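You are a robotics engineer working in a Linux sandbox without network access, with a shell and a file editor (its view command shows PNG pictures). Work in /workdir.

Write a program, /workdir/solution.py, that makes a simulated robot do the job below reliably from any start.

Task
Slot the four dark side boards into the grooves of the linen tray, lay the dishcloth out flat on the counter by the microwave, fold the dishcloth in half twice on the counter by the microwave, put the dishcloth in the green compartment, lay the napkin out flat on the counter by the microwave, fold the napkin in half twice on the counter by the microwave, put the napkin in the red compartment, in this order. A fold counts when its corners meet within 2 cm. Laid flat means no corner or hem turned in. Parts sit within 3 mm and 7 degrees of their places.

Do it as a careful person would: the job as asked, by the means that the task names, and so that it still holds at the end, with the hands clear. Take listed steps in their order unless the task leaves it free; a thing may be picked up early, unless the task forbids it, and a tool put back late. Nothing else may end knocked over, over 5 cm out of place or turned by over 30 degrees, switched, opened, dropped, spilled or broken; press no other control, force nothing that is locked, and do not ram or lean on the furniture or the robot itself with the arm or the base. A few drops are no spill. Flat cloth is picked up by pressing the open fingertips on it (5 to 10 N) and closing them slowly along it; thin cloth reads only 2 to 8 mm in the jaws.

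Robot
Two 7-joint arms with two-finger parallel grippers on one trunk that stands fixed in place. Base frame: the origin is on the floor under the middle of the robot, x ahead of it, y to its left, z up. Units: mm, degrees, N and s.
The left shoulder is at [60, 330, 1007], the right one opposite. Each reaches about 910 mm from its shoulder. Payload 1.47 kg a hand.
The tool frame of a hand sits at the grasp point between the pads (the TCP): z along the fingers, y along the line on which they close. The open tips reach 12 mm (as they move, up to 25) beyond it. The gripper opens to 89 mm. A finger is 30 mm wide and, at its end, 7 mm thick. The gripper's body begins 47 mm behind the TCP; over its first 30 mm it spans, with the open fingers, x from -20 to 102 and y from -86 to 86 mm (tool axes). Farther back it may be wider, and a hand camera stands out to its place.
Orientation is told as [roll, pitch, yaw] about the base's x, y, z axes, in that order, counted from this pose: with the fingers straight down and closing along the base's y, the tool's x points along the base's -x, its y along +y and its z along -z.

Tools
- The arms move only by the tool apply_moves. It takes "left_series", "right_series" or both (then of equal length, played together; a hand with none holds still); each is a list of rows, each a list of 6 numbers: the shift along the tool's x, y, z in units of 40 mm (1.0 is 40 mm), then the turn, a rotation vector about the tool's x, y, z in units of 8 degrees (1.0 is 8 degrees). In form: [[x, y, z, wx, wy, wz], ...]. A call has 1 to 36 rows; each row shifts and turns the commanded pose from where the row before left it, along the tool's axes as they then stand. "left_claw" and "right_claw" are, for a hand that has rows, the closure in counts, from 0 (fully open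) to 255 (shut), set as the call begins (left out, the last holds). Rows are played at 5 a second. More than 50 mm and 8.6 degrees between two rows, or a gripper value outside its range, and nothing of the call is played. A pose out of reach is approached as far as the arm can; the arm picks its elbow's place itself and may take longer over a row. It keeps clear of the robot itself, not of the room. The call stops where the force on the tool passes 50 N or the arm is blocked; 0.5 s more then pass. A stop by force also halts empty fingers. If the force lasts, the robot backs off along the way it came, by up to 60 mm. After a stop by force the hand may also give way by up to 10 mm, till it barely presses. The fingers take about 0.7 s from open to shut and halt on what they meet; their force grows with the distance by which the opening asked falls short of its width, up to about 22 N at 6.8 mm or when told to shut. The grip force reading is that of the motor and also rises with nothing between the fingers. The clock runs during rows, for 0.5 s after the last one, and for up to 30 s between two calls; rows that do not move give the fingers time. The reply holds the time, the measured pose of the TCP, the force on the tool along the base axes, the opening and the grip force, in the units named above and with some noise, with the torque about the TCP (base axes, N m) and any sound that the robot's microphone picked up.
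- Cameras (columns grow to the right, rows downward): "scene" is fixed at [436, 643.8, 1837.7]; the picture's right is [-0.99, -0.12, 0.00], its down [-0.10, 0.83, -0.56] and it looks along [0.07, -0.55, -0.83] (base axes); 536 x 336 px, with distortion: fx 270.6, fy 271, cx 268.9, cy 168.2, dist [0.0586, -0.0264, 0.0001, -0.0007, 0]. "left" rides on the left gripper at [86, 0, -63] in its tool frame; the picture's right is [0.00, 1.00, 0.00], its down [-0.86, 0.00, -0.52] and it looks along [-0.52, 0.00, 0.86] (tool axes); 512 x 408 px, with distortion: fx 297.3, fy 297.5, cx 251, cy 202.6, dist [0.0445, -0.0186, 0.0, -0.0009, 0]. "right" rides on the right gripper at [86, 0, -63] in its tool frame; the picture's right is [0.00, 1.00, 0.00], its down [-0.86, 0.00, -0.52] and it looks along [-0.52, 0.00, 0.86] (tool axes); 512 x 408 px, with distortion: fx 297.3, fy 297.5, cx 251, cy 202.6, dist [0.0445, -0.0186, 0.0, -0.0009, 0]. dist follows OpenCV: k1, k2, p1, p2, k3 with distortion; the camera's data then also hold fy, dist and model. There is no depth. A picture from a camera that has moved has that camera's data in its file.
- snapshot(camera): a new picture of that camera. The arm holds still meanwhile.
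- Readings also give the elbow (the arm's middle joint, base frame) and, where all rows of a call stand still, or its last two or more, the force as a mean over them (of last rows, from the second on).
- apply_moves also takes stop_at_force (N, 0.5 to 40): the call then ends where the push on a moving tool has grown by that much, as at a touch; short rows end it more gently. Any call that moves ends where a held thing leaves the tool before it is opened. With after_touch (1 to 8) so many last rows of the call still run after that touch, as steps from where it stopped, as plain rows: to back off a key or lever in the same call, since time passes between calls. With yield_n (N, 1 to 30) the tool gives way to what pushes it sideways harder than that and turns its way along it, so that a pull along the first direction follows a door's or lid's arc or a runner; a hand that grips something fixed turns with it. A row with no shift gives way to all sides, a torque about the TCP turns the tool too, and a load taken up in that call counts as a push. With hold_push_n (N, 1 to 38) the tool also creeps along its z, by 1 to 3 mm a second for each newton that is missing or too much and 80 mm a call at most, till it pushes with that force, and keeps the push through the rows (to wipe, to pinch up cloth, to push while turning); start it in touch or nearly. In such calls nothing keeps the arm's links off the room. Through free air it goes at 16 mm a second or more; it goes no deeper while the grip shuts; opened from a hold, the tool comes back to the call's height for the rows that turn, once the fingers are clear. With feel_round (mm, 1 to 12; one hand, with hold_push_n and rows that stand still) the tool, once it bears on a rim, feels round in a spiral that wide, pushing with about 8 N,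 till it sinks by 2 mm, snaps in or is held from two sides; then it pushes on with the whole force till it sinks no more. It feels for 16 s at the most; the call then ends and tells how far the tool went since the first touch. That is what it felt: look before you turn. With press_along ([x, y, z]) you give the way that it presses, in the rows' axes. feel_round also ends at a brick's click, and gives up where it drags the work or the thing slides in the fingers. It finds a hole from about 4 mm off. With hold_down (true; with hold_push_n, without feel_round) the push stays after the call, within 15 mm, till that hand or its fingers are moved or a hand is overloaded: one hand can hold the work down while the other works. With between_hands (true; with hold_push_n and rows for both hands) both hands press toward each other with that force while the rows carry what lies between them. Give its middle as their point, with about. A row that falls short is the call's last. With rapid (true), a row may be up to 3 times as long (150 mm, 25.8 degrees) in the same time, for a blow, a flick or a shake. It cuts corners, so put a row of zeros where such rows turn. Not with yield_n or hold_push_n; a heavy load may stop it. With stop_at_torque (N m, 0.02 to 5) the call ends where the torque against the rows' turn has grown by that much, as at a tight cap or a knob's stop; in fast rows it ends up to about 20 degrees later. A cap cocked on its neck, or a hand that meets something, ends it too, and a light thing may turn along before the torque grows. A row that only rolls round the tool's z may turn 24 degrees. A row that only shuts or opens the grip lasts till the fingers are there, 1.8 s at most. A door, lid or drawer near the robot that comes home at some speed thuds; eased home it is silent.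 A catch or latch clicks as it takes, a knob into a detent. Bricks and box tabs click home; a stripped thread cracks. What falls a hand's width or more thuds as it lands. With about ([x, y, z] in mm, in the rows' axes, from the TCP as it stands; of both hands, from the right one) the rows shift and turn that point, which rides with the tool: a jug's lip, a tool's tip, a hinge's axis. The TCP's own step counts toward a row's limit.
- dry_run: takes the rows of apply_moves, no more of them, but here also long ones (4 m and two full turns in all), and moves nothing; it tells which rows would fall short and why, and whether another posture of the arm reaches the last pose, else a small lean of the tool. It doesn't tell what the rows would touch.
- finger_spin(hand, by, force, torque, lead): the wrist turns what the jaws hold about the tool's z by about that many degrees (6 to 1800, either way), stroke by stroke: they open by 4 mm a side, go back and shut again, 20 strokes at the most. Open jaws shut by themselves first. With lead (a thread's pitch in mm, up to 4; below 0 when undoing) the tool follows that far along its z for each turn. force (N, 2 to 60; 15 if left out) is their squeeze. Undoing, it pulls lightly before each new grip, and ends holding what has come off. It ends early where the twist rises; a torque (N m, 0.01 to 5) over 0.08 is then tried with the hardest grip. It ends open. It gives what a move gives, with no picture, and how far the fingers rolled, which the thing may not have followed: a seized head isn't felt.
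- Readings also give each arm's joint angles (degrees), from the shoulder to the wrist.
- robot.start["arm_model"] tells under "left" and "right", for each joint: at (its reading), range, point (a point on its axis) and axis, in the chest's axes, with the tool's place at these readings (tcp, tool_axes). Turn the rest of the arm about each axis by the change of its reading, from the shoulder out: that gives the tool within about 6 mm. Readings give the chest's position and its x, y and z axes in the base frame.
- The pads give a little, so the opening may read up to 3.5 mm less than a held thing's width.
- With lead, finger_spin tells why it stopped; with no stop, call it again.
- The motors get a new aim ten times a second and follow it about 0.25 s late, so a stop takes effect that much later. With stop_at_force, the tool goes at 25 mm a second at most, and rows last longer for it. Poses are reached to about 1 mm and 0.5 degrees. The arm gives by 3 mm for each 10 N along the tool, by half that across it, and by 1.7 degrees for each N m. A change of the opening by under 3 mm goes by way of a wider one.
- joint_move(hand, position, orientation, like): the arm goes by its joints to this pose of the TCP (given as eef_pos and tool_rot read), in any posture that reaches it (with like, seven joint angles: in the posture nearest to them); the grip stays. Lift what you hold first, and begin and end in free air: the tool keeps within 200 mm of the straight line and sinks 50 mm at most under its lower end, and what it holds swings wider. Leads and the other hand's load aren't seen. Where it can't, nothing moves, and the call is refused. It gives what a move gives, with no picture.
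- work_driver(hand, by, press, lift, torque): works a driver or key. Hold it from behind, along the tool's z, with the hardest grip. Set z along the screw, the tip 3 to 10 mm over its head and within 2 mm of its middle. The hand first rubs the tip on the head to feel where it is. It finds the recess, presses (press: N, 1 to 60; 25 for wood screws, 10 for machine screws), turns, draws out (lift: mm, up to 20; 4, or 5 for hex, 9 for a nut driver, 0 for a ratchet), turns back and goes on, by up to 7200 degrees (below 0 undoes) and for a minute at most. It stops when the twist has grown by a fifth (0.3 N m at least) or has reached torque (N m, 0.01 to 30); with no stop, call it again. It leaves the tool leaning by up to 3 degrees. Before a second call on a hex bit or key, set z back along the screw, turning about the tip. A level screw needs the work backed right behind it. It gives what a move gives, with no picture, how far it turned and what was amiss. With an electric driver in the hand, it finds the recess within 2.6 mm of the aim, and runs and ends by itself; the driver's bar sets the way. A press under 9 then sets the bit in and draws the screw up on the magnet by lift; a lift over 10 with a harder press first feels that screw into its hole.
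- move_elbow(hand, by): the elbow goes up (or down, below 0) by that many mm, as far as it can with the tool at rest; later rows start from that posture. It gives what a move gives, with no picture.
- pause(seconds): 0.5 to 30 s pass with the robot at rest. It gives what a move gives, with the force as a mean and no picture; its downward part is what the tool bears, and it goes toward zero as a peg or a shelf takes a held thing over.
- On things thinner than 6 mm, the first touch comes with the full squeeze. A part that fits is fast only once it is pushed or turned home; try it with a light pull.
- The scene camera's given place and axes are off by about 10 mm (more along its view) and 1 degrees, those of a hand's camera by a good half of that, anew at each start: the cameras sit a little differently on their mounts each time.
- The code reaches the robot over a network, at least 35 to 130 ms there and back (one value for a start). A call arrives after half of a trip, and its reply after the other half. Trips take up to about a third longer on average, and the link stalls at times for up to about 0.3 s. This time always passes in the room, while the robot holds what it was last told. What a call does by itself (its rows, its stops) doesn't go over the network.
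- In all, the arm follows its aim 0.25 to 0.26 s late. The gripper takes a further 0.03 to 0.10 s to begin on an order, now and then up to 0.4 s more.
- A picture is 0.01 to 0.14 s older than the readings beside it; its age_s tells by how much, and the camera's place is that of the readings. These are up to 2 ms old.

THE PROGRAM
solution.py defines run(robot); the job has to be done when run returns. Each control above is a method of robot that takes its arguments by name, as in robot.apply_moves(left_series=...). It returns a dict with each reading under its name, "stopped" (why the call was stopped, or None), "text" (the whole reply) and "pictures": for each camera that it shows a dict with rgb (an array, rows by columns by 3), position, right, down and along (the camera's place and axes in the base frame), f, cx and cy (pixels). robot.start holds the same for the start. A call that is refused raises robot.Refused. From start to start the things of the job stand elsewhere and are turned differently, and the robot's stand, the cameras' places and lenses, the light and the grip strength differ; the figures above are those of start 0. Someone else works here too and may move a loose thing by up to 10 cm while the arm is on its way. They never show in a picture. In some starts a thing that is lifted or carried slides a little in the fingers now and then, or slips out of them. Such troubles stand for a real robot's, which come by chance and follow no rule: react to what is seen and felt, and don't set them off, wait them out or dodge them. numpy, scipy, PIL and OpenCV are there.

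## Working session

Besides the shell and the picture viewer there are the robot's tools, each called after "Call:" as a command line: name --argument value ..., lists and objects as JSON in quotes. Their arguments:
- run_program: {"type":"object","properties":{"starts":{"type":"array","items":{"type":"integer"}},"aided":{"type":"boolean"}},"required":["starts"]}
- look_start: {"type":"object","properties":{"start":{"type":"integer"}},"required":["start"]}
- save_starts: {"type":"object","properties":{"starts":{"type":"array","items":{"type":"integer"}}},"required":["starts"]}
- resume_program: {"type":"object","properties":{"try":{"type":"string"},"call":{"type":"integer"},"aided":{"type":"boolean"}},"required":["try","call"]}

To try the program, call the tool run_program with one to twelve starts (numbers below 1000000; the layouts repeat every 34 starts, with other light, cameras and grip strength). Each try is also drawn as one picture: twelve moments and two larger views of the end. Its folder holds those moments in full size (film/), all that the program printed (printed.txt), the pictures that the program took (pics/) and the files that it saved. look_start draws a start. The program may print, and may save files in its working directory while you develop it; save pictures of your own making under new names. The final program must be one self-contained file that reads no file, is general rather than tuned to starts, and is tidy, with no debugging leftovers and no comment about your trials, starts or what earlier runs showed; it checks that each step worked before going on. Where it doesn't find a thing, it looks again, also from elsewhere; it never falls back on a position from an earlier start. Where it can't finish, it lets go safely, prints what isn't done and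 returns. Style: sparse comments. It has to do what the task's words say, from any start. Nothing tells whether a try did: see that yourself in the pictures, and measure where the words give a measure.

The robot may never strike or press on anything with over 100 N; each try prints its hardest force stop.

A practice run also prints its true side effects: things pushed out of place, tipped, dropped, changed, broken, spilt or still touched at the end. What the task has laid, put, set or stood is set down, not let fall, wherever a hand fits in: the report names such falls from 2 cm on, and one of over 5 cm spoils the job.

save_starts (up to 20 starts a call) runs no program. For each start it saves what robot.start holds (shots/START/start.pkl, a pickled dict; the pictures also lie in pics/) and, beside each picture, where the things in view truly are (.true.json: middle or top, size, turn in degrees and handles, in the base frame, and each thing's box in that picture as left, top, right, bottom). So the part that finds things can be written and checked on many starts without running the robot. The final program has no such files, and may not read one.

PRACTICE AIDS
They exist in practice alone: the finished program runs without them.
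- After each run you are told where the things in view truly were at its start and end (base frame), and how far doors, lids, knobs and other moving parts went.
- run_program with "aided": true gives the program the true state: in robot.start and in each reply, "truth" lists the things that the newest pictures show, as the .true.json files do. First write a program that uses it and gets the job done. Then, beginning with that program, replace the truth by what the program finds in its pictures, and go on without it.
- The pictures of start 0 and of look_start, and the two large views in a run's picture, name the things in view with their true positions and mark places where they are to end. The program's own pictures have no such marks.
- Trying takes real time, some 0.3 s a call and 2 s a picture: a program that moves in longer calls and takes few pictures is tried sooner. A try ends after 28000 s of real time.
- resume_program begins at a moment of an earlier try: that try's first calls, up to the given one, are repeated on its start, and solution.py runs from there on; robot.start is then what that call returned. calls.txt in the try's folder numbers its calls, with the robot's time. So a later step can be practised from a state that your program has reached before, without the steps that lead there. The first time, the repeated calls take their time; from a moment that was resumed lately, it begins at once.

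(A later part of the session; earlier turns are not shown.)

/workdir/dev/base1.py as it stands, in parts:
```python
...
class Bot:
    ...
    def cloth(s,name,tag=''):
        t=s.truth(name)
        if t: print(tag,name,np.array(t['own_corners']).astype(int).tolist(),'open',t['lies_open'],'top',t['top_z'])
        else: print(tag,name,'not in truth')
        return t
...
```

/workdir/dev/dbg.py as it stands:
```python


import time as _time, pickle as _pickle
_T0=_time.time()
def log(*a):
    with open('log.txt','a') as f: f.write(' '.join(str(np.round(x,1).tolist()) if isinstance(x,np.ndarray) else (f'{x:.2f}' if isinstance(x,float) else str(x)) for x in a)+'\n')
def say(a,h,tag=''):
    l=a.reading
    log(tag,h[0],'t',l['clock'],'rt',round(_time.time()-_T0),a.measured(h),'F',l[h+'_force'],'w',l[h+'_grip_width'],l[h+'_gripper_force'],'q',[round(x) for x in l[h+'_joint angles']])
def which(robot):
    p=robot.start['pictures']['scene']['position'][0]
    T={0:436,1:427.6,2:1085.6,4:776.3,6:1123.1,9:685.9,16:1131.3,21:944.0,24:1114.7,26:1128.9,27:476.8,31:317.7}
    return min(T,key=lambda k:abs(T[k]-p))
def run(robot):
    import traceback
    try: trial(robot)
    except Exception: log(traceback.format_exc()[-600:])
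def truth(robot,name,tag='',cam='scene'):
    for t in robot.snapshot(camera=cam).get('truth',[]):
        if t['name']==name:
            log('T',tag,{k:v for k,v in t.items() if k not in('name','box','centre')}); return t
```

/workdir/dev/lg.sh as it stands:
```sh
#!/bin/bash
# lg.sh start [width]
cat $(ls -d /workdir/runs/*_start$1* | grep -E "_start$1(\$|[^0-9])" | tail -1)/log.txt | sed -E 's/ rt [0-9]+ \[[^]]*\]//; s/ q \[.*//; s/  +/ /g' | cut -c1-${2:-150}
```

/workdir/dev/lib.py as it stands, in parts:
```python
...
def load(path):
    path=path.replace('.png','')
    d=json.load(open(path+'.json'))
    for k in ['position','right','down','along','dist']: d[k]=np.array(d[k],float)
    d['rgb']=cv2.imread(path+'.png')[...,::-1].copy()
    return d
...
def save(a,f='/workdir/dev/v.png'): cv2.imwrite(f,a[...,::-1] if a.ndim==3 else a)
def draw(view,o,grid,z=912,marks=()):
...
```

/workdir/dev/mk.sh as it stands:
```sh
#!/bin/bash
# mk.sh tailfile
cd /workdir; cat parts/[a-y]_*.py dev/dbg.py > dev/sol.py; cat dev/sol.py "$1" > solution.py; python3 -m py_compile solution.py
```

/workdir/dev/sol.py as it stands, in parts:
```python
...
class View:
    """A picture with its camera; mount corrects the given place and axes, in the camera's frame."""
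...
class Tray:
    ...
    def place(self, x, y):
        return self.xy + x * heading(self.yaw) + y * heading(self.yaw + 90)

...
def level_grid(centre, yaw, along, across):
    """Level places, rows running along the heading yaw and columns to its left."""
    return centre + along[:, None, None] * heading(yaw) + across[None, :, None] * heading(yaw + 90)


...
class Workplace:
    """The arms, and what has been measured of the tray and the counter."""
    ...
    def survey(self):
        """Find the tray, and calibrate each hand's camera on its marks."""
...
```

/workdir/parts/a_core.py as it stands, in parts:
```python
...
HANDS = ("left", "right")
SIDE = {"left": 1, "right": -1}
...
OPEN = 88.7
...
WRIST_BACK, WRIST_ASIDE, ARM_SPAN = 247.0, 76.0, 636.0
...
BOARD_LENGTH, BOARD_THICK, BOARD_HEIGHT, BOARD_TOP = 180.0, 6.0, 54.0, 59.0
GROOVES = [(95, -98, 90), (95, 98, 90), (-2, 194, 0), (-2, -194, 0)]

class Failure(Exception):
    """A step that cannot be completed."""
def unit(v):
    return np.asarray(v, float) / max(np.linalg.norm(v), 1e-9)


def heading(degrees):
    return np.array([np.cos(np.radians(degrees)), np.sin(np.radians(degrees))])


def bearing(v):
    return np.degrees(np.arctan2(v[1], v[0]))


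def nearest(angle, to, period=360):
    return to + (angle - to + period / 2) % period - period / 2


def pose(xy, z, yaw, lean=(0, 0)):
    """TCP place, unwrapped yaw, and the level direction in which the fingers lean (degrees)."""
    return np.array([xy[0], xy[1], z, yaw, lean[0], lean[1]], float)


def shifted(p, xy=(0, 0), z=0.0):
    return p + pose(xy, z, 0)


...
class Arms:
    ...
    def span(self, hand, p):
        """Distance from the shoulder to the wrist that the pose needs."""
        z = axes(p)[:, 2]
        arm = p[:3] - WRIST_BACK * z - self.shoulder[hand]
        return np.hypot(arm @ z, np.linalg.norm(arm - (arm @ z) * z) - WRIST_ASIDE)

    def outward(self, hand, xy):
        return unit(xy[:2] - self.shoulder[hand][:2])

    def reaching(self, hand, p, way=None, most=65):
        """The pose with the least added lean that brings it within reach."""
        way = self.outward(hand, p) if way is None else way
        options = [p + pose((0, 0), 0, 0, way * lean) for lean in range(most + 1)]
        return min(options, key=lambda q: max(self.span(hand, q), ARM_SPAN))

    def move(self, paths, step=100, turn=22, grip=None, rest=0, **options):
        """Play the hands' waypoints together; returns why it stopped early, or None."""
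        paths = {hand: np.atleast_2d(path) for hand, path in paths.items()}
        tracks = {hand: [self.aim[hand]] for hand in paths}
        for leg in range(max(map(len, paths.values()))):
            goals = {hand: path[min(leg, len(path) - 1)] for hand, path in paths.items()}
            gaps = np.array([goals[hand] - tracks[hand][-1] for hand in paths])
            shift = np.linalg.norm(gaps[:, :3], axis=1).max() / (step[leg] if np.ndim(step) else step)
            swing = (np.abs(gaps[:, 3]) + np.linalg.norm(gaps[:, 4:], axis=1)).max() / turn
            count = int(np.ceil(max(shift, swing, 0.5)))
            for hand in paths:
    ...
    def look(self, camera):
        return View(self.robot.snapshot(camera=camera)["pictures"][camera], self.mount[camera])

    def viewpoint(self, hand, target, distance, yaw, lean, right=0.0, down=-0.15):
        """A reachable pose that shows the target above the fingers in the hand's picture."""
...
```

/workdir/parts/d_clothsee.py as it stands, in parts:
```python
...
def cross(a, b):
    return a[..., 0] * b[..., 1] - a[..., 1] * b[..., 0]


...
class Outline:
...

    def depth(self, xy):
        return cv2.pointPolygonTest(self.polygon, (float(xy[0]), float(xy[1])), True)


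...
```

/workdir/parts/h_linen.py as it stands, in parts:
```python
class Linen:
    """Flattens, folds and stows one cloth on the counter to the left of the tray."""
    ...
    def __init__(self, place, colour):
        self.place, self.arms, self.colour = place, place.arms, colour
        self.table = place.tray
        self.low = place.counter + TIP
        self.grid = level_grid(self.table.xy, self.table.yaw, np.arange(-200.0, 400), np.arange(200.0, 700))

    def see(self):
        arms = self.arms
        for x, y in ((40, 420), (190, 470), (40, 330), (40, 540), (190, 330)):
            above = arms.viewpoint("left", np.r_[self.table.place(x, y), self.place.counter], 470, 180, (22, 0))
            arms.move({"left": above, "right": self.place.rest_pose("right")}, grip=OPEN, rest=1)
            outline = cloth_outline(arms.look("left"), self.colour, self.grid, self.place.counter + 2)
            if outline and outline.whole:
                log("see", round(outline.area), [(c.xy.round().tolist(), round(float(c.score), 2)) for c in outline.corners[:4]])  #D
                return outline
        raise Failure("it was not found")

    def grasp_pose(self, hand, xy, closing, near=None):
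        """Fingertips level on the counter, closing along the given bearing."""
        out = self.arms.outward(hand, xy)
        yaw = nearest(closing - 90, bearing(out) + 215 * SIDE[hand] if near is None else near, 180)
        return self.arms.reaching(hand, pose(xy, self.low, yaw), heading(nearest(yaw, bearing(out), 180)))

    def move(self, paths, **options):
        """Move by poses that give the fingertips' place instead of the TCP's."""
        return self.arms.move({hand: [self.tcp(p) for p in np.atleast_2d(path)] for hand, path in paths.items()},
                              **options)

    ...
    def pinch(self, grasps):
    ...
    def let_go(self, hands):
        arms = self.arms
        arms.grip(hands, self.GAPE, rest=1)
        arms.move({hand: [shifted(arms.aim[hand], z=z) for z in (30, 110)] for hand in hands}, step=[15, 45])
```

View /workdir/dev/v.png

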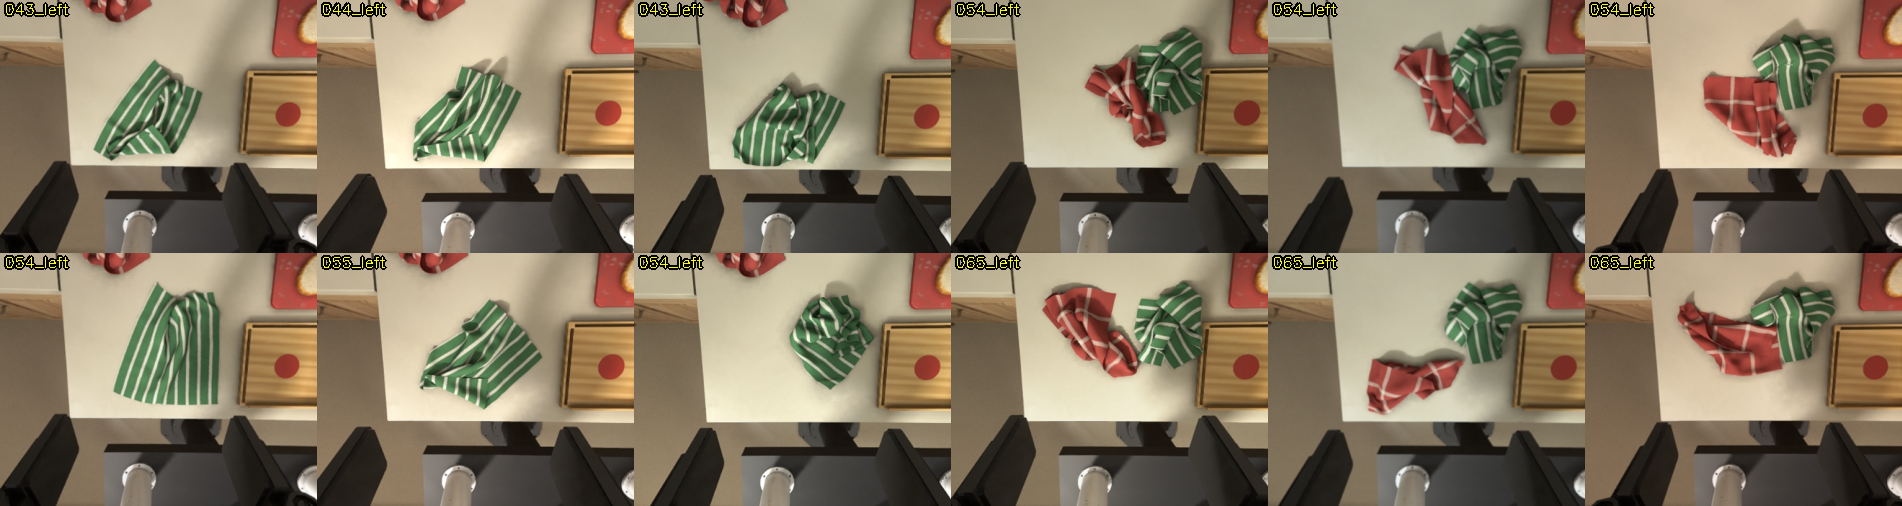

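```bash
cd /workdir && grep -h -A1 SHORT runs/012_start4/log.txt | cut -c1-220 | grep -v "^see"; grep -c SHORT runs/012_start*/log.txt runs/011_start*/log.txt | tr '\n' ' '; grep -h "^T" runs/012_start{0,6,9}/log.txt | sed "s/.*top_z/top_z/"
```

```text
SHORT [625.0, 151.0, 949.0, -140.0, 8.0, 7.0] r t 29.70 rt 36 [606.8, 92.0, 1078.6, -144.5, 7.4, 6.3] F [-0.2, 0.8, 0.1] w 79.70 0.00 q [40, 54, -14, 19, 12, 97, 0]
SHORT [504.0, -242.0, 984.0, -180.0, 0.0, 0.0] r t 32.50 rt 38 [607.0, 92.6, 1079.0, -144.5, 7.5, 6.4] F [-0.4, -0.5, -0.5] w 0.00 21.20 q [40, 52, -14, 23, 12, 96, 0]
SHORT [607.0, 93.0, 1189.0, -145.0, 7.0, 6.0] r t 34.50 rt 40 [606.3, 91.5, 1081.0, -144.5, 7.5, 6.5] F [-0.1, -0.2, -0.4] w 34.10 0.10 q [40, 52, -13, 23, 12, 96, 0]
SHORT [762.0, 319.0, 960.0, 164.0, 3.0, -1.0] l t 41.00 rt 47 [730.0, 321.6, 1098.3, 167.8, 7.8, -0.9] F [-0.1, 0.7, 0.4] w 34.30 0.10 q [4, 49, -16, 24, 14, 99, -15]
down l t 45.80 rt 55 [762.0, 318.8, 938.2, 164.3, 3.0, -0.4] F [-1.3, 0.7, 4.6] w 34.70 0.10 q [6, 53, -11, 44, 10, 81, -18]
runs/012_start0/log.txt:0 runs/012_start1/log.txt:0 runs/012_start2/log.txt:0 runs/012_start4/log.txt:4 runs/012_start6/log.txt:4 runs/012_start9/log.txt:4 runs/011_start13/log.txt:0 runs/011_start14/log.txt:0 runs/011_start20/log.txt:0 runs/011_start22/log.txt:0 runs/011_start3/log.txt:0 runs/011_start5/log.txt:0 top_z': 958.0, 'own_corners': [[635.0, 283.0, 912.0], [555.0, 158.0, 911.0], [481.0, 282.0, 958.0], [405.0, 440.0, 911.0]], 'lies_open': 0.51}
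top_z': 944.0, 'own_corners': [[697.0, 275.0, 914.0], [679.0, 137.0, 911.0], [402.0, 108.0, 911.0], [434.0, 385.0, 911.0]], 'lies_open': 0.77}
top_z': 953.0, 'own_corners': [[503.0, 215.0, 911.0], [454.0, 159.0, 912.0], [645.0, 225.0, 911.0], [610.0, 357.0, 911.0]], 'lies_open': 0.29}
top_z': 956.0, 'own_corners': [[491.0, 260.0, 911.0], [501.0, 227.0, 913.0], [526.0, 413.0, 911.0], [500.0, 376.0, 916.0]], 'lies_open': 0.26}
top_z': 943.0, 'own_corners': [[566.0, 214.0, 911.0], [399.0, 147.0, 911.0], [589.0, 214.0, 923.0], [598.0, 368.0, 911.0]], 'lies_open': 0.37}
top_z': 945.0, 'own_corners': [[580.0, 206.0, 911.0], [535.0, 209.0, 912.0], [660.0, 405.0, 933.0], [612.0, 281.0, 911.0]], 'lies_open': 0.33}
```

```bash
cd /workdir && python3 - <<'E'
s=open('parts/a_core.py').read()
s=s.replace('''        way = self.outward(hand, p) if way is None else way
''','''        if self.span(hand, p) <= ARM_SPAN:
            return p
        way = self.outward(hand, p) if way is None else way
''').replace("paths = {hand: np.atleast_2d(path) for hand, path in paths.items()}","paths = {hand: [self.reaching(hand, p) for p in np.atleast_2d(path)] for hand, path in paths.items()}")
s=s.replace("GROOVES = [","CLOTH_SIDE = 280.0\nGROOVES = [")
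open('parts/a_core.py','w').write(s)
s=open('parts/d_clothsee.py').read()
s=s.replace('''    def depth(self, xy):''','''    def hem(self, first, second):
        """How much the outline from one corner to the next looks like one whole side of the cloth."""
        count = (second.index - first.index) % len(self.points)
        steps = np.diff(np.roll(self.points, -first.index, 0)[5:max(count - 5, 40):12], axis=0)
        kink = np.abs(nearest(np.diff(bearing(steps.T)), 0)).max()
        return np.exp(-((count - CLOTH_SIDE + 8) / 28) ** 2 - (kink / 60) ** 4)

    def frame(self):
        """The corners of the smallest rectangle around it, counter-clockwise."""
        box = cv2.boxPoints(cv2.minAreaRect(self.polygon)).astype(float)
        return box[np.argsort(bearing((box - self.centre).T))]

    def tips(self):
        """The outline's outermost point toward each corner of its frame."""
        box = self.frame()
        ways = [unit(box[i] - box[i - 1]) + unit(box[i] - box[i - 3]) for i in range(4)]
        return np.array([self.points[np.argmax(self.points @ way)] for way in ways])

    def flat(self):
        tips = self.tips()
        sides = np.linalg.norm(tips - np.roll(tips, 1, 0), axis=1)
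        diagonals = np.linalg.norm(tips[:2] - tips[2:], axis=1) / np.sqrt(2)
        dent = max(cv2.pointPolygonTest(tips.astype(np.float32), tuple(point), True) for point in self.points)
        if self.area > 60000: log("  flat?", sides, diagonals, dent)  #D
        return min(*sides, *diagonals) > CLOTH_SIDE - 12 and dent < 6

    def depth(self, xy):''')
open('parts/d_clothsee.py','w').write(s)
s=open('parts/h_linen.py').read()
s=s.replace('''        self.grid = level''','''        self.middle = self.table.place(15, 420)
        self.ahead, self.left = heading(self.table.yaw), heading(self.table.yaw + 90)
        self.tried = []
        self.grid = level''').replace("((40, 420), (190, 470)","((80, 420), (210, 470)")
s+='''
    def spot(self, x, y, inset=21.0):
        """A corner of the square where the cloth is to lie; x and y are signs."""
        return self.middle + (CLOTH_SIDE / 2 - inset) * (x * self.ahead + y * self.left)

    def corner_grasp(self, hand, corner, inward):
        """The pinch for a corner, and the yaw that then turns its bisector to inward."""
        twist = nearest(bearing(inward) - bearing(corner.inward), 0)
        xy = corner.xy + 30 * corner.inward
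        near = bearing(self.arms.outward(hand, xy)) + 195 * SIDE[hand] - twist / 2
        grasp = self.grasp_pose(hand, xy, bearing(corner.inward), near)
        return grasp, np.clip(grasp[3] + twist, near + twist / 2 - 130, near + twist / 2 + 130)

    def flatten(self):
        for _ in range(10):
            outline = self.see()
            if outline.flat() and self.in_place(outline):
                return outline
            worth, action, details = max(self.options(outline), key=lambda option: option[0])
            log("  do", action.__name__, float(worth), [getattr(d, "xy", np.array(d)).round().tolist() for d in details])  #D
            self.tried = self.tried[-4:] + [corner.xy for corner in details if isinstance(corner, Corner)]
            action(*details)
        raise Failure("it could not be laid flat")

    def in_place(self, outline):
        spots = [self.spot(x, y, 0) for x in (-1, 1) for y in (-1, 1)]
        return all(np.linalg.norm(outline.tips() - spot, axis=1).min() < 45 for spot in spots)

    def options(self, outline):
        def fresh(corner):
            return corner.score * 0.3 ** sum(np.linalg.norm(corner.xy - xy) < 15 for xy in self.tried)

        for corner in outline.corners:
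            out = unit(corner.xy - outline.centre) - 0.7 * corner.inward + (self.middle - outline.centre) / 150
            x, y = np.sign(out @ self.ahead), np.sign(out @ self.left)
            gain = (self.spot(x, y, 0) - corner.xy) @ unit(x * self.ahead + y * self.left)
            yield fresh(corner) * np.clip(gain / 90, 0.02, 1) * 0.6, self.drag, (corner, x, y)
        for right, left in itertools.permutations(outline.corners[:5], 2):
            chord = left.xy - right.xy
            if chord @ self.left < 175 or np.linalg.norm(right.xy - self.arms.shoulder["right"][:2]) > 850:
                continue
            hems = outline.hem(left, right), outline.hem(right, left)
            body = hems[0] - hems[1] if max(hems) > 0.3 else cross(right.inward + left.inward, chord)
            trust = 0.35 + 1.2 * max(hems) if np.linalg.norm(chord) < CLOTH_SIDE + 10 else 0
            yield min(fresh(left), fresh(right)) * trust, self.spread, (left, right, -np.sign(body))

    def drag(self, corner, x, y):
        """Draw one corner low over the counter to its place."""
        out = unit(x * self.ahead + y * self.left)
        grasp, yaw = self.corner_grasp("left", corner, -out)
        if self.pinch({"left": grasp}):
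            goal = pose(self.spot(x, y), self.low + 3, yaw)
            rise = min(45, np.linalg.norm(goal[:2] - grasp[:2]) / 4)
            self.move({"left": [shifted(0.8 * grasp + 0.2 * goal, z=rise), shifted(goal, -20 * out, rise / 3), goal]},
                      step=30, turn=14)
        self.let_go(["left"])

    def spread(self, left, right, x):
        """Hold one side taut in both hands, let the cloth hang, and lay it down while drawing back."""
        arms = self.arms
        plans = {hand: self.corner_grasp(hand, corner, -x * self.ahead - SIDE[hand] * self.left)
                 for hand, corner in zip(HANDS, (left, right))}

        def held(back, rise, slack=0):
            return {hand: pose(self.spot(x, SIDE[hand]) - back * x * self.ahead - slack / 2 * SIDE[hand] * self.left,
                               self.low + rise, plans[hand][1]) for hand in HANDS}

        def through(*stages):
            return {hand: [stage[hand] for stage in stages] for hand in HANDS}

        if self.pinch({hand: plans[hand][0] for hand in HANDS}):
            raised = {hand: shifted(plans[hand][0], z=80) for hand in HANDS}
            lost = self.move(through(raised, held(230, 300, 20), held(290, 285, 4)), step=35, turn=8)
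            for hand in HANDS: say(arms, hand, "hang")  #D
            arms.look("scene") if False else arms.robot.snapshot(camera="scene")  #D
            self.move(through(held(25, 15, 4), held(0, 3, 2)), step=20, turn=8)
        self.let_go(HANDS)
'''
open('parts/h_linen.py','w').write(s)
E
cat > dev/t_e2.py <<'E'
def tr(robot,name,tag):
    for t in robot.snapshot(camera='scene').get('truth',[])+robot.snapshot(camera='left').get('truth',[]):
        if t['name']==name:
            log('T',tag,np.array(t['own_corners']).astype(int).tolist(),t['lies_open'],t['top_z']); return
def arc(c,g,end,n=10):
    d=np.linalg.norm(end[:2]-g[:2])
    return [shifted(g+(end-g)*(1-np.cos(t))/2,z=0.38*d*np.sin(t)**1.4) for t in np.linspace(0,np.pi-1e-6,n+1)[1:]]
def tipat(c,o,x,y): return max(o.tips(),key=lambda p:p@(x*c.ahead+y*c.left))
def fold1(c,o,k):
    x,clo,ix,iy,lean=[(-1,'b',21,21,0),(-1,'y',12,24,0),(-1,'x',8,18,0),(1,'y',12,24,50),(1,'b',21,21,45),(1,'y',8,24,25)][k]
    G={};P={}
    for h in HANDS:
        s=SIDE[h]; a,b=tipat(c,o,x,s),tipat(c,o,-x,s); u=unit(b-a)
        cl={'b':bearing(u-s*c.left),'y':bearing(u)+90,'x':bearing(u)}[clo]
        G[h]=g=c.grasp_pose(h,a+ix*u-s*iy*c.left,cl,s*(230 if clo=='x' else 180))
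        P[h]=arc(c,g,pose(b-ix*u-s*iy*c.left,c.low+6,g[3],-lean*u))
    if c.pinch(G): c.move(P,step=20,turn=8)
    c.let_go(HANDS)
def fold2(c,o,k):
    clo,ins,l0,l1=[(0,24,0,0),(90,14,30,35),(0,8,0,35)][k%3]
    a=(tipat(c,o,1,-1)+tipat(c,o,-1,-1))/2; b=(tipat(c,o,1,1)+tipat(c,o,-1,1))/2; u=unit(b-a)
    g=pose(a+ins*u,c.low,nearest(bearing(u)+clo-90,220,180),l0*u)
    if c.pinch({'left':g}): c.move({'left':arc(c,g,pose(b-ins*u,c.low+10,g[3],-l1*u))},step=20,turn=8)
    c.let_go(['left'])
def stow(c,o,k):
    T=c.place.tray; goal=T.place(-3,97 if c.colour=='red' else -97)
    c.GAPE=[50,80,40][k//2]; off=np.zeros(2) if k<4 else 40*(c.left-c.ahead*[-1,-1,-1,1,1,1][k])
    g=pose(o.centre+off,c.low-1,180 if k<4 else 225); e=pose(goal+off,c.low+16+6,g[3])
    if c.pinch({'left':g}):
        c.move({'left':shifted(g,-off*2,200)},step=25); c.arms.robot.snapshot(camera='scene')
        c.move({'left':[shifted(e,-off*2,180),shifted(e,-off*2,120),e]},step=25)
    c.let_go(['left']); c.GAPE=34
    c.arms.move({'left':c.arms.viewpoint('left',np.r_[goal,926],330,180,(20,-10))},grip=OPEN)
def trial(robot):
    k=[0,1,2,4,6,9].index(which(robot))
    w=Workplace(robot); a=w.arms; w.survey(); T=w.tray
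    _pickle.dump((a.mount,vars(w.tray)),open('cal.pkl','wb'))
    for col,name in(('green','dishcloth'),('red','napkin')):
        c=Linen(w,col); o=c.flatten(); tr(robot,name,'flat')
        fold1(c,o,k); o=c.see(); tr(robot,name,'f1')
        fold2(c,o,k); o=c.see(); tr(robot,name,'f2')
        stow(c,o,k); tr(robot,name,'stow')
E
dev/mk.sh dev/t_e2.py
```

```text
(no output)
```

Call:
run_program --starts '[0,1,2,4,6,9]' --aided true

```text
start 0: the program ran to its end; ended at 173 s after 107 calls; force stops 0; side effects: none; picture: runs/013_start0/film.png
truly, at the start (base frame, mm): side board middle [509.0, -393.0, 942.0], turned -4.0 degrees; side board middle [506.0, -427.0, 942.0], turned -4.0 degrees; side board middle [504.0, -461.0, 942.0], turned -4.0 degrees; side board middle [501.0, -495.0, 942.0], turned -4.0 degrees; dishcloth middle [631.0, 150.0, 929.0], its own corners [[591.0, 243.0, 929.0], [699.0, 179.0, 911.0], [693.0, 146.0, 920.0], [516.0, 171.0, 911.0]], 26% lying open; counter by the microwave top [630.0, 250.0, 910.0], turned -90.0 degrees; green compartment top [502.0, -242.0, 926.0], turned -90.0 degrees; napkin middle [775.0, 393.0, 933.0], its own corners [[786.0, 369.0, 911.0], [751.0, 288.0, 913.0], [796.0, 324.0, 911.0], [776.0, 477.0, 911.0]], 20% lying open; red compartment top [502.0, -48.0, 926.0], turned -90.0 degrees; linen tray middle [505.0, -145.0, 933.0], turned -90.0 degrees; slotted rack middle [505.0, -444.0, 918.0], turned -94.0 degrees
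truly, at the end (base frame, mm): side board middle [509.0, -393.0, 942.0], turned -4.0 degrees; side board middle [506.0, -427.0, 942.0], turned -4.0 degrees; side board middle [504.0, -461.0, 942.0], turned -4.0 degrees; side board middle [501.0, -495.0, 942.0], turned -4.0 degrees; dishcloth middle [485.0, 275.0, 911.0], its own corners [[638.0, 405.0, 914.0], [605.0, 132.0, 913.0], [344.0, 148.0, 890.0], [367.0, 421.0, 912.0]], 96% lying open; counter by the microwave top [630.0, 250.0, 910.0], turned -90.0 degrees; napkin middle [775.0, 393.0, 932.0], its own corners [[786.0, 369.0, 911.0], [751.0, 288.0, 913.0], [799.0, 324.0, 911.0], [776.0, 477.0, 910.0]], 20% lying open; red compartment top [502.0, -48.0, 926.0], turned -90.0 degrees; microwave door middle [918.0, 296.0, 1052.0], turned to 0.0 degrees (shut 0.0, open 100.0); bread slice middle [710.0, -113.0, 928.0]; microwave timer dial middle [890.0, 66.0, 1008.0], turned to 0.0 degrees (shut 0.0, open 300.0); microwave power dial middle [890.0, 66.0, 1105.0], turned to 180.0 degrees (shut 0.0, open 180.0); linen tray middle [505.0, -145.0, 933.0], turned -90.0 degrees; ham slice middle [821.0, -111.0, 923.0]; plastic board middle [770.0, -190.0, 915.0], turned -90.0 degrees
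truly, parts that move: left cabinet drawer slides from 0 (shut) to 475 (open) mm: 0 at the start, 0 to 0 on the way, 0 at the end; microwave power dial turns from 0 (shut) to 180 (open) degrees: 180 at the start, 180 to 180 on the way, 180 at the end; microwave timer dial turns from 0 (shut) to 300 (open) degrees: 0 at the start, 0 to 0 on the way, 0 at the end; microwave door turns from 0 (shut) to 100 (open) degrees: 0 at the start, 0 to 0 on the way, 0 at the end; middle cabinet drawer slides from 0 (shut) to 475 (open) mm: 0 at the start, 0 to 0 on the way, 0 at the end

start 1: the program ran to its end; ended at 106 s after 77 calls; force stops 0; side effects: ln dishcloth on the floor; picture: runs/013_start1/film.png
truly, at the start (base frame, mm): side board middle [502.0, -380.0, 942.0], turned -3.0 degrees; side board middle [500.0, -414.0, 942.0], turned -3.0 degrees; side board middle [498.0, -448.0, 942.0], turned -3.0 degrees; side board middle [496.0, -482.0, 942.0], turned -3.0 degrees; dishcloth middle [631.0, 150.0, 929.0], its own corners [[591.0, 243.0, 929.0], [698.0, 179.0, 911.0], [693.0, 146.0, 920.0], [516.0, 171.0, 911.0]], 26% lying open; counter by the microwave top [630.0, 250.0, 910.0], turned -90.0 degrees; green compartment top [502.0, -242.0, 926.0], turned -90.0 degrees; napkin middle [775.0, 393.0, 933.0], its own corners [[786.0, 369.0, 911.0], [751.0, 288.0, 913.0], [796.0, 324.0, 911.0], [776.0, 477.0, 911.0]], 20% lying open; red compartment top [502.0, -48.0, 926.0], turned -90.0 degrees; linen tray middle [505.0, -145.0, 933.0], turned -90.0 degrees; slotted rack middle [499.0, -431.0, 918.0], turned -93.0 degrees
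truly, at the end (base frame, mm): side board middle [502.0, -380.0, 942.0], turned -3.0 degrees; side board middle [500.0, -414.0, 942.0], turned -3.0 degrees; side board middle [498.0, -448.0, 942.0], turned -3.0 degrees; side board middle [496.0, -482.0, 942.0], turned -3.0 degrees; dishcloth middle [234.0, 117.0, 32.0], its own corners [[115.0, 160.0, 62.0], [257.0, 198.0, 1.0], [362.0, 169.0, 21.0], [228.0, 164.0, 11.0]], 29% lying open; counter by the microwave top [630.0, 250.0, 910.0], turned -90.0 degrees; green compartment top [502.0, -242.0, 926.0], turned -90.0 degrees; napkin middle [775.0, 393.0, 933.0], its own corners [[786.0, 369.0, 911.0], [751.0, 288.0, 913.0], [796.0, 324.0, 911.0], [776.0, 477.0, 911.0]], 20% lying open; red compartment top [502.0, -48.0, 926.0], turned -90.0 degrees; slotted rack middle [499.0, -431.0, 918.0], turned -93.0 degrees; cheddar strip middle [457.0, -572.0, 920.0], turned -2.0 degrees; linen tray middle [505.0, -145.0, 933.0], turned -90.0 degrees; cheddar strip middle [553.0, -572.0, 920.0], turned 2.0 degrees; microwave power dial middle [890.0, 66.0, 1105.0], turned to 180.0 degrees (shut 0.0, open 180.0); bread slice middle [712.0, -269.0, 928.0]; ham strip middle [457.0, -644.0, 921.0], turned -2.0 degrees
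truly, parts that move: left cabinet drawer slides from 0 (shut) to 475 (open) mm: 0 at the start, 0 to 0 on the way, 0 at the end; microwave power dial turns from 0 (shut) to 180 (open) degrees: 180 at the start, 180 to 180 on the way, 180 at the end; middle cabinet drawer slides from 0 (shut) to 475 (open) mm: 0 at the start, 0 to 0 on the way, 0 at the end; microwave timer dial turns from 0 (shut) to 300 (open) degrees: 0 at the start, 0 to 0 on the way, 0 at the end; microwave door turns from 0 (shut) to 100 (open) degrees: 0 at the start, 0 to 0 on the way, 0 at the end

start 2: the program ran to its end; ended at 162 s after 101 calls; force stops 0; side effects: none; picture: runs/013_start2/film.png
truly, at the start (base frame, mm): side board middle [497.0, -388.0, 942.0], turned 5.0 degrees; side board middle [500.0, -422.0, 942.0], turned 5.0 degrees; side board middle [503.0, -456.0, 942.0], turned 5.0 degrees; side board middle [505.0, -490.0, 942.0], turned 5.0 degrees; dishcloth middle [631.0, 150.0, 929.0], its own corners [[591.0, 243.0, 929.0], [699.0, 179.0, 911.0], [693.0, 146.0, 920.0], [516.0, 171.0, 911.0]], 26% lying open; counter by the microwave top [630.0, 250.0, 910.0], turned -90.0 degrees; green compartment top [502.0, -242.0, 926.0], turned -90.0 degrees; napkin middle [775.0, 393.0, 933.0], its own corners [[786.0, 369.0, 911.0], [751.0, 288.0, 913.0], [796.0, 324.0, 911.0], [776.0, 477.0, 911.0]], 20% lying open; red compartment top [502.0, -48.0, 926.0], turned -90.0 degrees; linen tray middle [505.0, -145.0, 933.0], turned -90.0 degrees; slotted rack middle [501.0, -439.0, 918.0], turned -85.0 degrees
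truly, at the end (base frame, mm): side board middle [497.0, -388.0, 942.0], turned 5.0 degrees; side board middle [500.0, -422.0, 942.0], turned 5.0 degrees; side board middle [503.0, -456.0, 942.0], turned 5.0 degrees; side board middle [505.0, -490.0, 942.0], turned 5.0 degrees; dishcloth middle [524.0, 305.0, 914.0], its own corners [[401.0, 450.0, 915.0], [664.0, 420.0, 911.0], [530.0, 278.0, 912.0], [386.0, 170.0, 914.0]], 83% lying open; counter by the microwave top [630.0, 250.0, 910.0], turned -90.0 degrees; green compartment top [502.0, -242.0, 926.0], turned -90.0 degrees; napkin middle [775.0, 393.0, 933.0], its own corners [[786.0, 369.0, 911.0], [751.0, 288.0, 913.0], [796.0, 324.0, 911.0], [776.0, 477.0, 911.0]], 20% lying open; red compartment top [502.0, -48.0, 926.0], turned -90.0 degrees; linen tray middle [505.0, -145.0, 933.0], turned -90.0 degrees; bread slice middle [710.0, -113.0, 928.0]
truly, parts that move: microwave power dial turns from 0 (shut) to 180 (open) degrees: 180 at the start, 180 to 180 on the way, 180 at the end; microwave door turns from 0 (shut) to 100 (open) degrees: 0 at the start, 0 to 0 on the way, 0 at the end

start 4: the program ran to its end; ended at 174 s after 101 calls; force stops 0; side effects: none; picture: runs/013_start4/film.png
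truly, at the start (base frame, mm): side board middle [505.0, -383.0, 942.0], turned 2.0 degrees; side board middle [507.0, -417.0, 942.0], turned 2.0 degrees; side board middle [508.0, -451.0, 942.0], turned 2.0 degrees; side board middle [509.0, -485.0, 942.0], turned 2.0 degrees; dishcloth middle [631.0, 150.0, 929.0], its own corners [[591.0, 243.0, 929.0], [698.0, 179.0, 911.0], [693.0, 146.0, 920.0], [516.0, 171.0, 911.0]], 26% lying open; counter by the microwave top [630.0, 250.0, 910.0], turned -90.0 degrees; green compartment top [502.0, -242.0, 926.0], turned -90.0 degrees; napkin middle [775.0, 393.0, 933.0], its own corners [[786.0, 369.0, 911.0], [751.0, 288.0, 913.0], [796.0, 324.0, 911.0], [776.0, 477.0, 911.0]], 20% lying open; red compartment top [502.0, -48.0, 926.0], turned -90.0 degrees; linen tray middle [505.0, -145.0, 933.0], turned -90.0 degrees; slotted rack middle [507.0, -434.0, 918.0], turned -88.0 degrees
truly, at the end (base frame, mm): side board middle [505.0, -383.0, 942.0], turned 2.0 degrees; side board middle [507.0, -417.0, 942.0], turned 2.0 degrees; side board middle [508.0, -451.0, 942.0], turned 2.0 degrees; side board middle [509.0, -485.0, 942.0], turned 2.0 degrees; dishcloth middle [538.0, 246.0, 912.0], its own corners [[670.0, 393.0, 912.0], [677.0, 124.0, 912.0], [401.0, 98.0, 911.0], [404.0, 370.0, 911.0]], 95% lying open; counter by the microwave top [630.0, 250.0, 910.0], turned -90.0 degrees; napkin middle [775.0, 393.0, 933.0], its own corners [[786.0, 369.0, 911.0], [751.0, 288.0, 913.0], [796.0, 324.0, 911.0], [776.0, 477.0, 911.0]], 20% lying open; red compartment top [502.0, -48.0, 926.0], turned -90.0 degrees; microwave timer dial middle [890.0, 66.0, 1008.0], turned to 0.0 degrees (shut 0.0, open 300.0); microwave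 power dial middle [890.0, 66.0, 1105.0], turned to 180.0 degrees (shut 0.0, open 180.0); microwave door middle [918.0, 296.0, 1052.0], turned to 0.0 degrees (shut 0.0, open 100.0); bread slice middle [710.0, -113.0, 928.0]; ham slice middle [821.0, -111.0, 923.0]; linen tray middle [505.0, -145.0, 933.0], turned -90.0 degrees; plastic board middle [770.0, -190.0, 915.0], turned -90.0 degrees; bread slice middle [712.0, -269.0, 928.0]
truly, parts that move: left cabinet drawer slides from 0 (shut) to 475 (open) mm: 0 at the start, 0 to 0 on the way, 0 at the end; microwave power dial turns from 0 (shut) to 180 (open) degrees: 180 at the start, 180 to 180 on the way, 180 at the end; microwave timer dial turns from 0 (shut) to 300 (open) degrees: 0 at the start, 0 to 0 on the way, 0 at the end; microwave door turns from 0 (shut) to 100 (open) degrees: 0 at the start, 0 to 0 on the way, 0 at the end

start 6: the program ran to its end; ended at 145 s after 100 calls; force stops 0; side effects: none; picture: runs/013_start6/film.png
truly, at the start (base frame, mm): side board middle [489.0, -381.0, 942.0], turned 0.0 degrees; side board middle [489.0, -415.0, 942.0], turned 0.0 degrees; side board middle [489.0, -449.0, 942.0], turned 0.0 degrees; side board middle [489.0, -483.0, 942.0], turned 0.0 degrees; dishcloth middle [631.0, 150.0, 929.0], its own corners [[591.0, 243.0, 929.0], [698.0, 179.0, 911.0], [693.0, 146.0, 920.0], [516.0, 171.0, 911.0]], 26% lying open; counter by the microwave top [630.0, 250.0, 910.0], turned -90.0 degrees; green compartment top [502.0, -242.0, 926.0], turned -90.0 degrees; napkin middle [775.0, 393.0, 933.0], its own corners [[786.0, 369.0, 911.0], [751.0, 288.0, 913.0], [796.0, 324.0, 911.0], [776.0, 477.0, 911.0]], 20% lying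 open; red compartment top [502.0, -48.0, 926.0], turned -90.0 degrees; linen tray middle [505.0, -145.0, 933.0], turned -90.0 degrees; slotted rack middle [489.0, -432.0, 918.0], turned -90.0 degrees
truly, at the end (base frame, mm): side board middle [489.0, -381.0, 942.0], turned 0.0 degrees; side board middle [489.0, -415.0, 942.0], turned 0.0 degrees; side board middle [489.0, -449.0, 942.0], turned 0.0 degrees; side board middle [489.0, -483.0, 942.0], turned 0.0 degrees; dishcloth middle [522.0, 271.0, 914.0], its own corners [[655.0, 404.0, 914.0], [644.0, 132.0, 911.0], [497.0, 261.0, 912.0], [387.0, 399.0, 912.0]], 83% lying open; counter by the microwave top [630.0, 250.0, 910.0], turned -90.0 degrees; green compartment top [502.0, -242.0, 926.0], turned -90.0 degrees; napkin middle [775.0, 393.0, 933.0], its own corners [[786.0, 369.0, 911.0], [751.0, 288.0, 913.0], [796.0, 324.0, 911.0], [776.0, 477.0, 911.0]], 20% lying open; red compartment top [502.0, -48.0, 926.0], turned -90.0 degrees; microwave power dial middle [890.0, 66.0, 1105.0], turned to 180.0 degrees (shut 0.0, open 180.0); microwave door middle [918.0, 296.0, 1052.0], turned to 0.0 degrees (shut 0.0, open 100.0); bread slice middle [710.0, -113.0, 928.0]; linen tray middle [505.0, -145.0, 933.0], turned -90.0 degrees; ham slice middle [821.0, -111.0, 923.0]; plastic board middle [770.0, -190.0, 915.0], turned -90.0 degrees
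truly, parts that move: left cabinet drawer slides from 0 (shut) to 475 (open) mm: 0 at the start, 0 to 0 on the way, 0 at the end; microwave power dial turns from 0 (shut) to 180 (open) degrees: 180 at the start, 180 to 180 on the way, 180 at the end; microwave door turns from 0 (shut) to 100 (open) degrees: 0 at the start, 0 to 0 on the way, 0 at the end

start 9: the program ran to its end; ended at 185 s after 107 calls; force stops 0; side effects: none; picture: runs/013_start9/film.png
truly, at the start (base frame, mm): side board middle [516.0, -386.0, 942.0], turned 3.0 degrees; side board middle [517.0, -420.0, 942.0], turned 3.0 degrees; side board middle [519.0, -454.0, 942.0], turned 3.0 degrees; side board middle [521.0, -488.0, 942.0], turned 3.0 degrees; dishcloth middle [631.0, 150.0, 929.0], its own corners [[591.0, 243.0, 929.0], [699.0, 179.0, 911.0], [693.0, 146.0, 920.0], [516.0, 171.0, 911.0]], 26% lying open; counter by the microwave top [630.0, 250.0, 910.0], turned -90.0 degrees; green compartment top [502.0, -242.0, 926.0], turned -90.0 degrees; napkin middle [775.0, 393.0, 933.0], its own corners [[786.0, 369.0, 911.0], [751.0, 288.0, 913.0], [796.0, 324.0, 911.0], [776.0, 477.0, 911.0]], 20% lying open; red compartment top [502.0, -48.0, 926.0], turned -90.0 degrees; linen tray middle [505.0, -145.0, 933.0], turned -90.0 degrees; slotted rack middle [518.0, -437.0, 918.0], turned -87.0 degrees; bread slice middle [710.0, -113.0, 928.0]
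truly, at the end (base frame, mm): side board middle [516.0, -386.0, 942.0], turned 3.0 degrees; side board middle [517.0, -420.0, 942.0], turned 3.0 degrees; side board middle [519.0, -454.0, 942.0], turned 3.0 degrees; side board middle [521.0, -488.0, 942.0], turned 3.0 degrees; dishcloth middle [493.0, 283.0, 914.0], its own corners [[628.0, 426.0, 911.0], [618.0, 145.0, 911.0], [358.0, 152.0, 942.0], [380.0, 414.0, 911.0]], 88% lying open; counter by the microwave top [630.0, 250.0, 910.0], turned -90.0 degrees; green compartment top [502.0, -242.0, 926.0], turned -90.0 degrees; napkin middle [774.0, 393.0, 932.0], its own corners [[786.0, 369.0, 911.0], [751.0, 288.0, 913.0], [799.0, 324.0, 911.0], [776.0, 477.0, 910.0]], 20% lying open; red compartment top [502.0, -48.0, 926.0], turned -90.0 degrees; linen tray middle [505.0, -145.0, 933.0], turned -90.0 degrees; bread slice middle [710.0, -113.0, 928.0]
truly, parts that move: left cabinet drawer slides from 0 (shut) to 475 (open) mm: 0 at the start, 0 to 0 on the way, 0 at the end; microwave power dial turns from 0 (shut) to 180 (open) degrees: 180 at the start, 180 to 180 on the way, 180 at the end; microwave timer dial turns from 0 (shut) to 300 (open) degrees: 0 at the start, 0 to 0 on the way, 0 at the end; microwave door turns from 0 (shut) to 100 (open) degrees: 0 at the start, 0 to 0 on the way, 0 at the end
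```

```bash
cd /workdir; cat > dev/seq.py <<'E'
# seq.py run starts colour : ortho strips of overview pictures
import sys,pickle,glob,re; sys.path.insert(0,'/workdir/dev')
from sol import *; import lib
rows=[]
for s in sys.argv[2].split(','):
    d=glob.glob(f'/workdir/runs/{sys.argv[1]}_start{s}')[0]
    m,T=pickle.load(open(d+'/cal.pkl','rb')); r=2.9
    g=level_grid(T['xy'],T['yaw'],np.arange(-180,300.,r),np.arange(190,680.,r)); ims=[]
    acts=[l.split(None,3) for l in open(d+'/log.txt') if l.startswith('  do')]
    for i,f in enumerate(sorted(glob.glob(d+'/pics/*left.png'))[7:][:11]):
        v=View(lib.load(f),m['left']); mk=[p for p in eval(acts[i][3]) if isinstance(p,list)] if i<len(acts) else []
        im=lib.draw(v,None,g,marks=mk)
        if i<len(acts): cv2.putText(im,acts[i][1][:2]+' '+acts[i][2]+' '+str([int(p) for p in eval(acts[i][3]) if not isinstance(p,list)]),(2,12),0,0.4,(0,0,255),1)
        ims.append(im)
    rows.append(np.hstack(ims+[ims[0]*0]*(11-len(ims))))
lib.save(np.vstack(rows))
E
python3 dev/seq.py 013 0,1,2,4,6,9; for s in 0 1 2 4 6 9; do dev/lg.sh $s 90| grep -E "STOP|SHORT" | cut -c1-70| tr '\n' ';'; echo; done; dev/lg.sh 0 | grep -E "flat\?|hang" | head -12
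```

```text
STOP 93.70 stopped in row 15 (left hand): the held thing left the tool;STOP 94.60 stopped in row 1 (left hand): the held thing left the tool;;




hang l t 64.50 F [-0.6, -0.4, -0.1] w 2.50 21.40
hang r t 64.50 F [0.6, 0.6, -0.4] w 2.50 21.90
 flat? [260.5, 189.1, 265.8, 262.5] [234.6, 252.6] 2.24
 flat? [269.1, 191.9, 260.1, 252.4] [232.1, 254.2] 1.73
 flat? [269.6, 192.3, 260.0, 252.1] [232.2, 254.4] 2.43
hang l t 107.10 F [0.2, 0.4, 0.2] w 2.50 22.20
hang r t 107.10 F [-0.1, -0.8, 0.2] w 2.00 21.80
 flat? [259.4, 198.0, 269.5, 264.1] [240.8, 253.3] 1.56
 flat? [267.1, 202.4, 269.0, 266.6] [244.4, 257.0] 1.81
 flat? [269.9, 199.1, 261.1, 259.5] [239.0, 255.1] 1.99
hang l t 151.80 F [-0.4, -0.2, 0.0] w 2.50 21.60
hang r t 151.80 F [0.6, -0.3, -0.8] w 2.50 21.40
```

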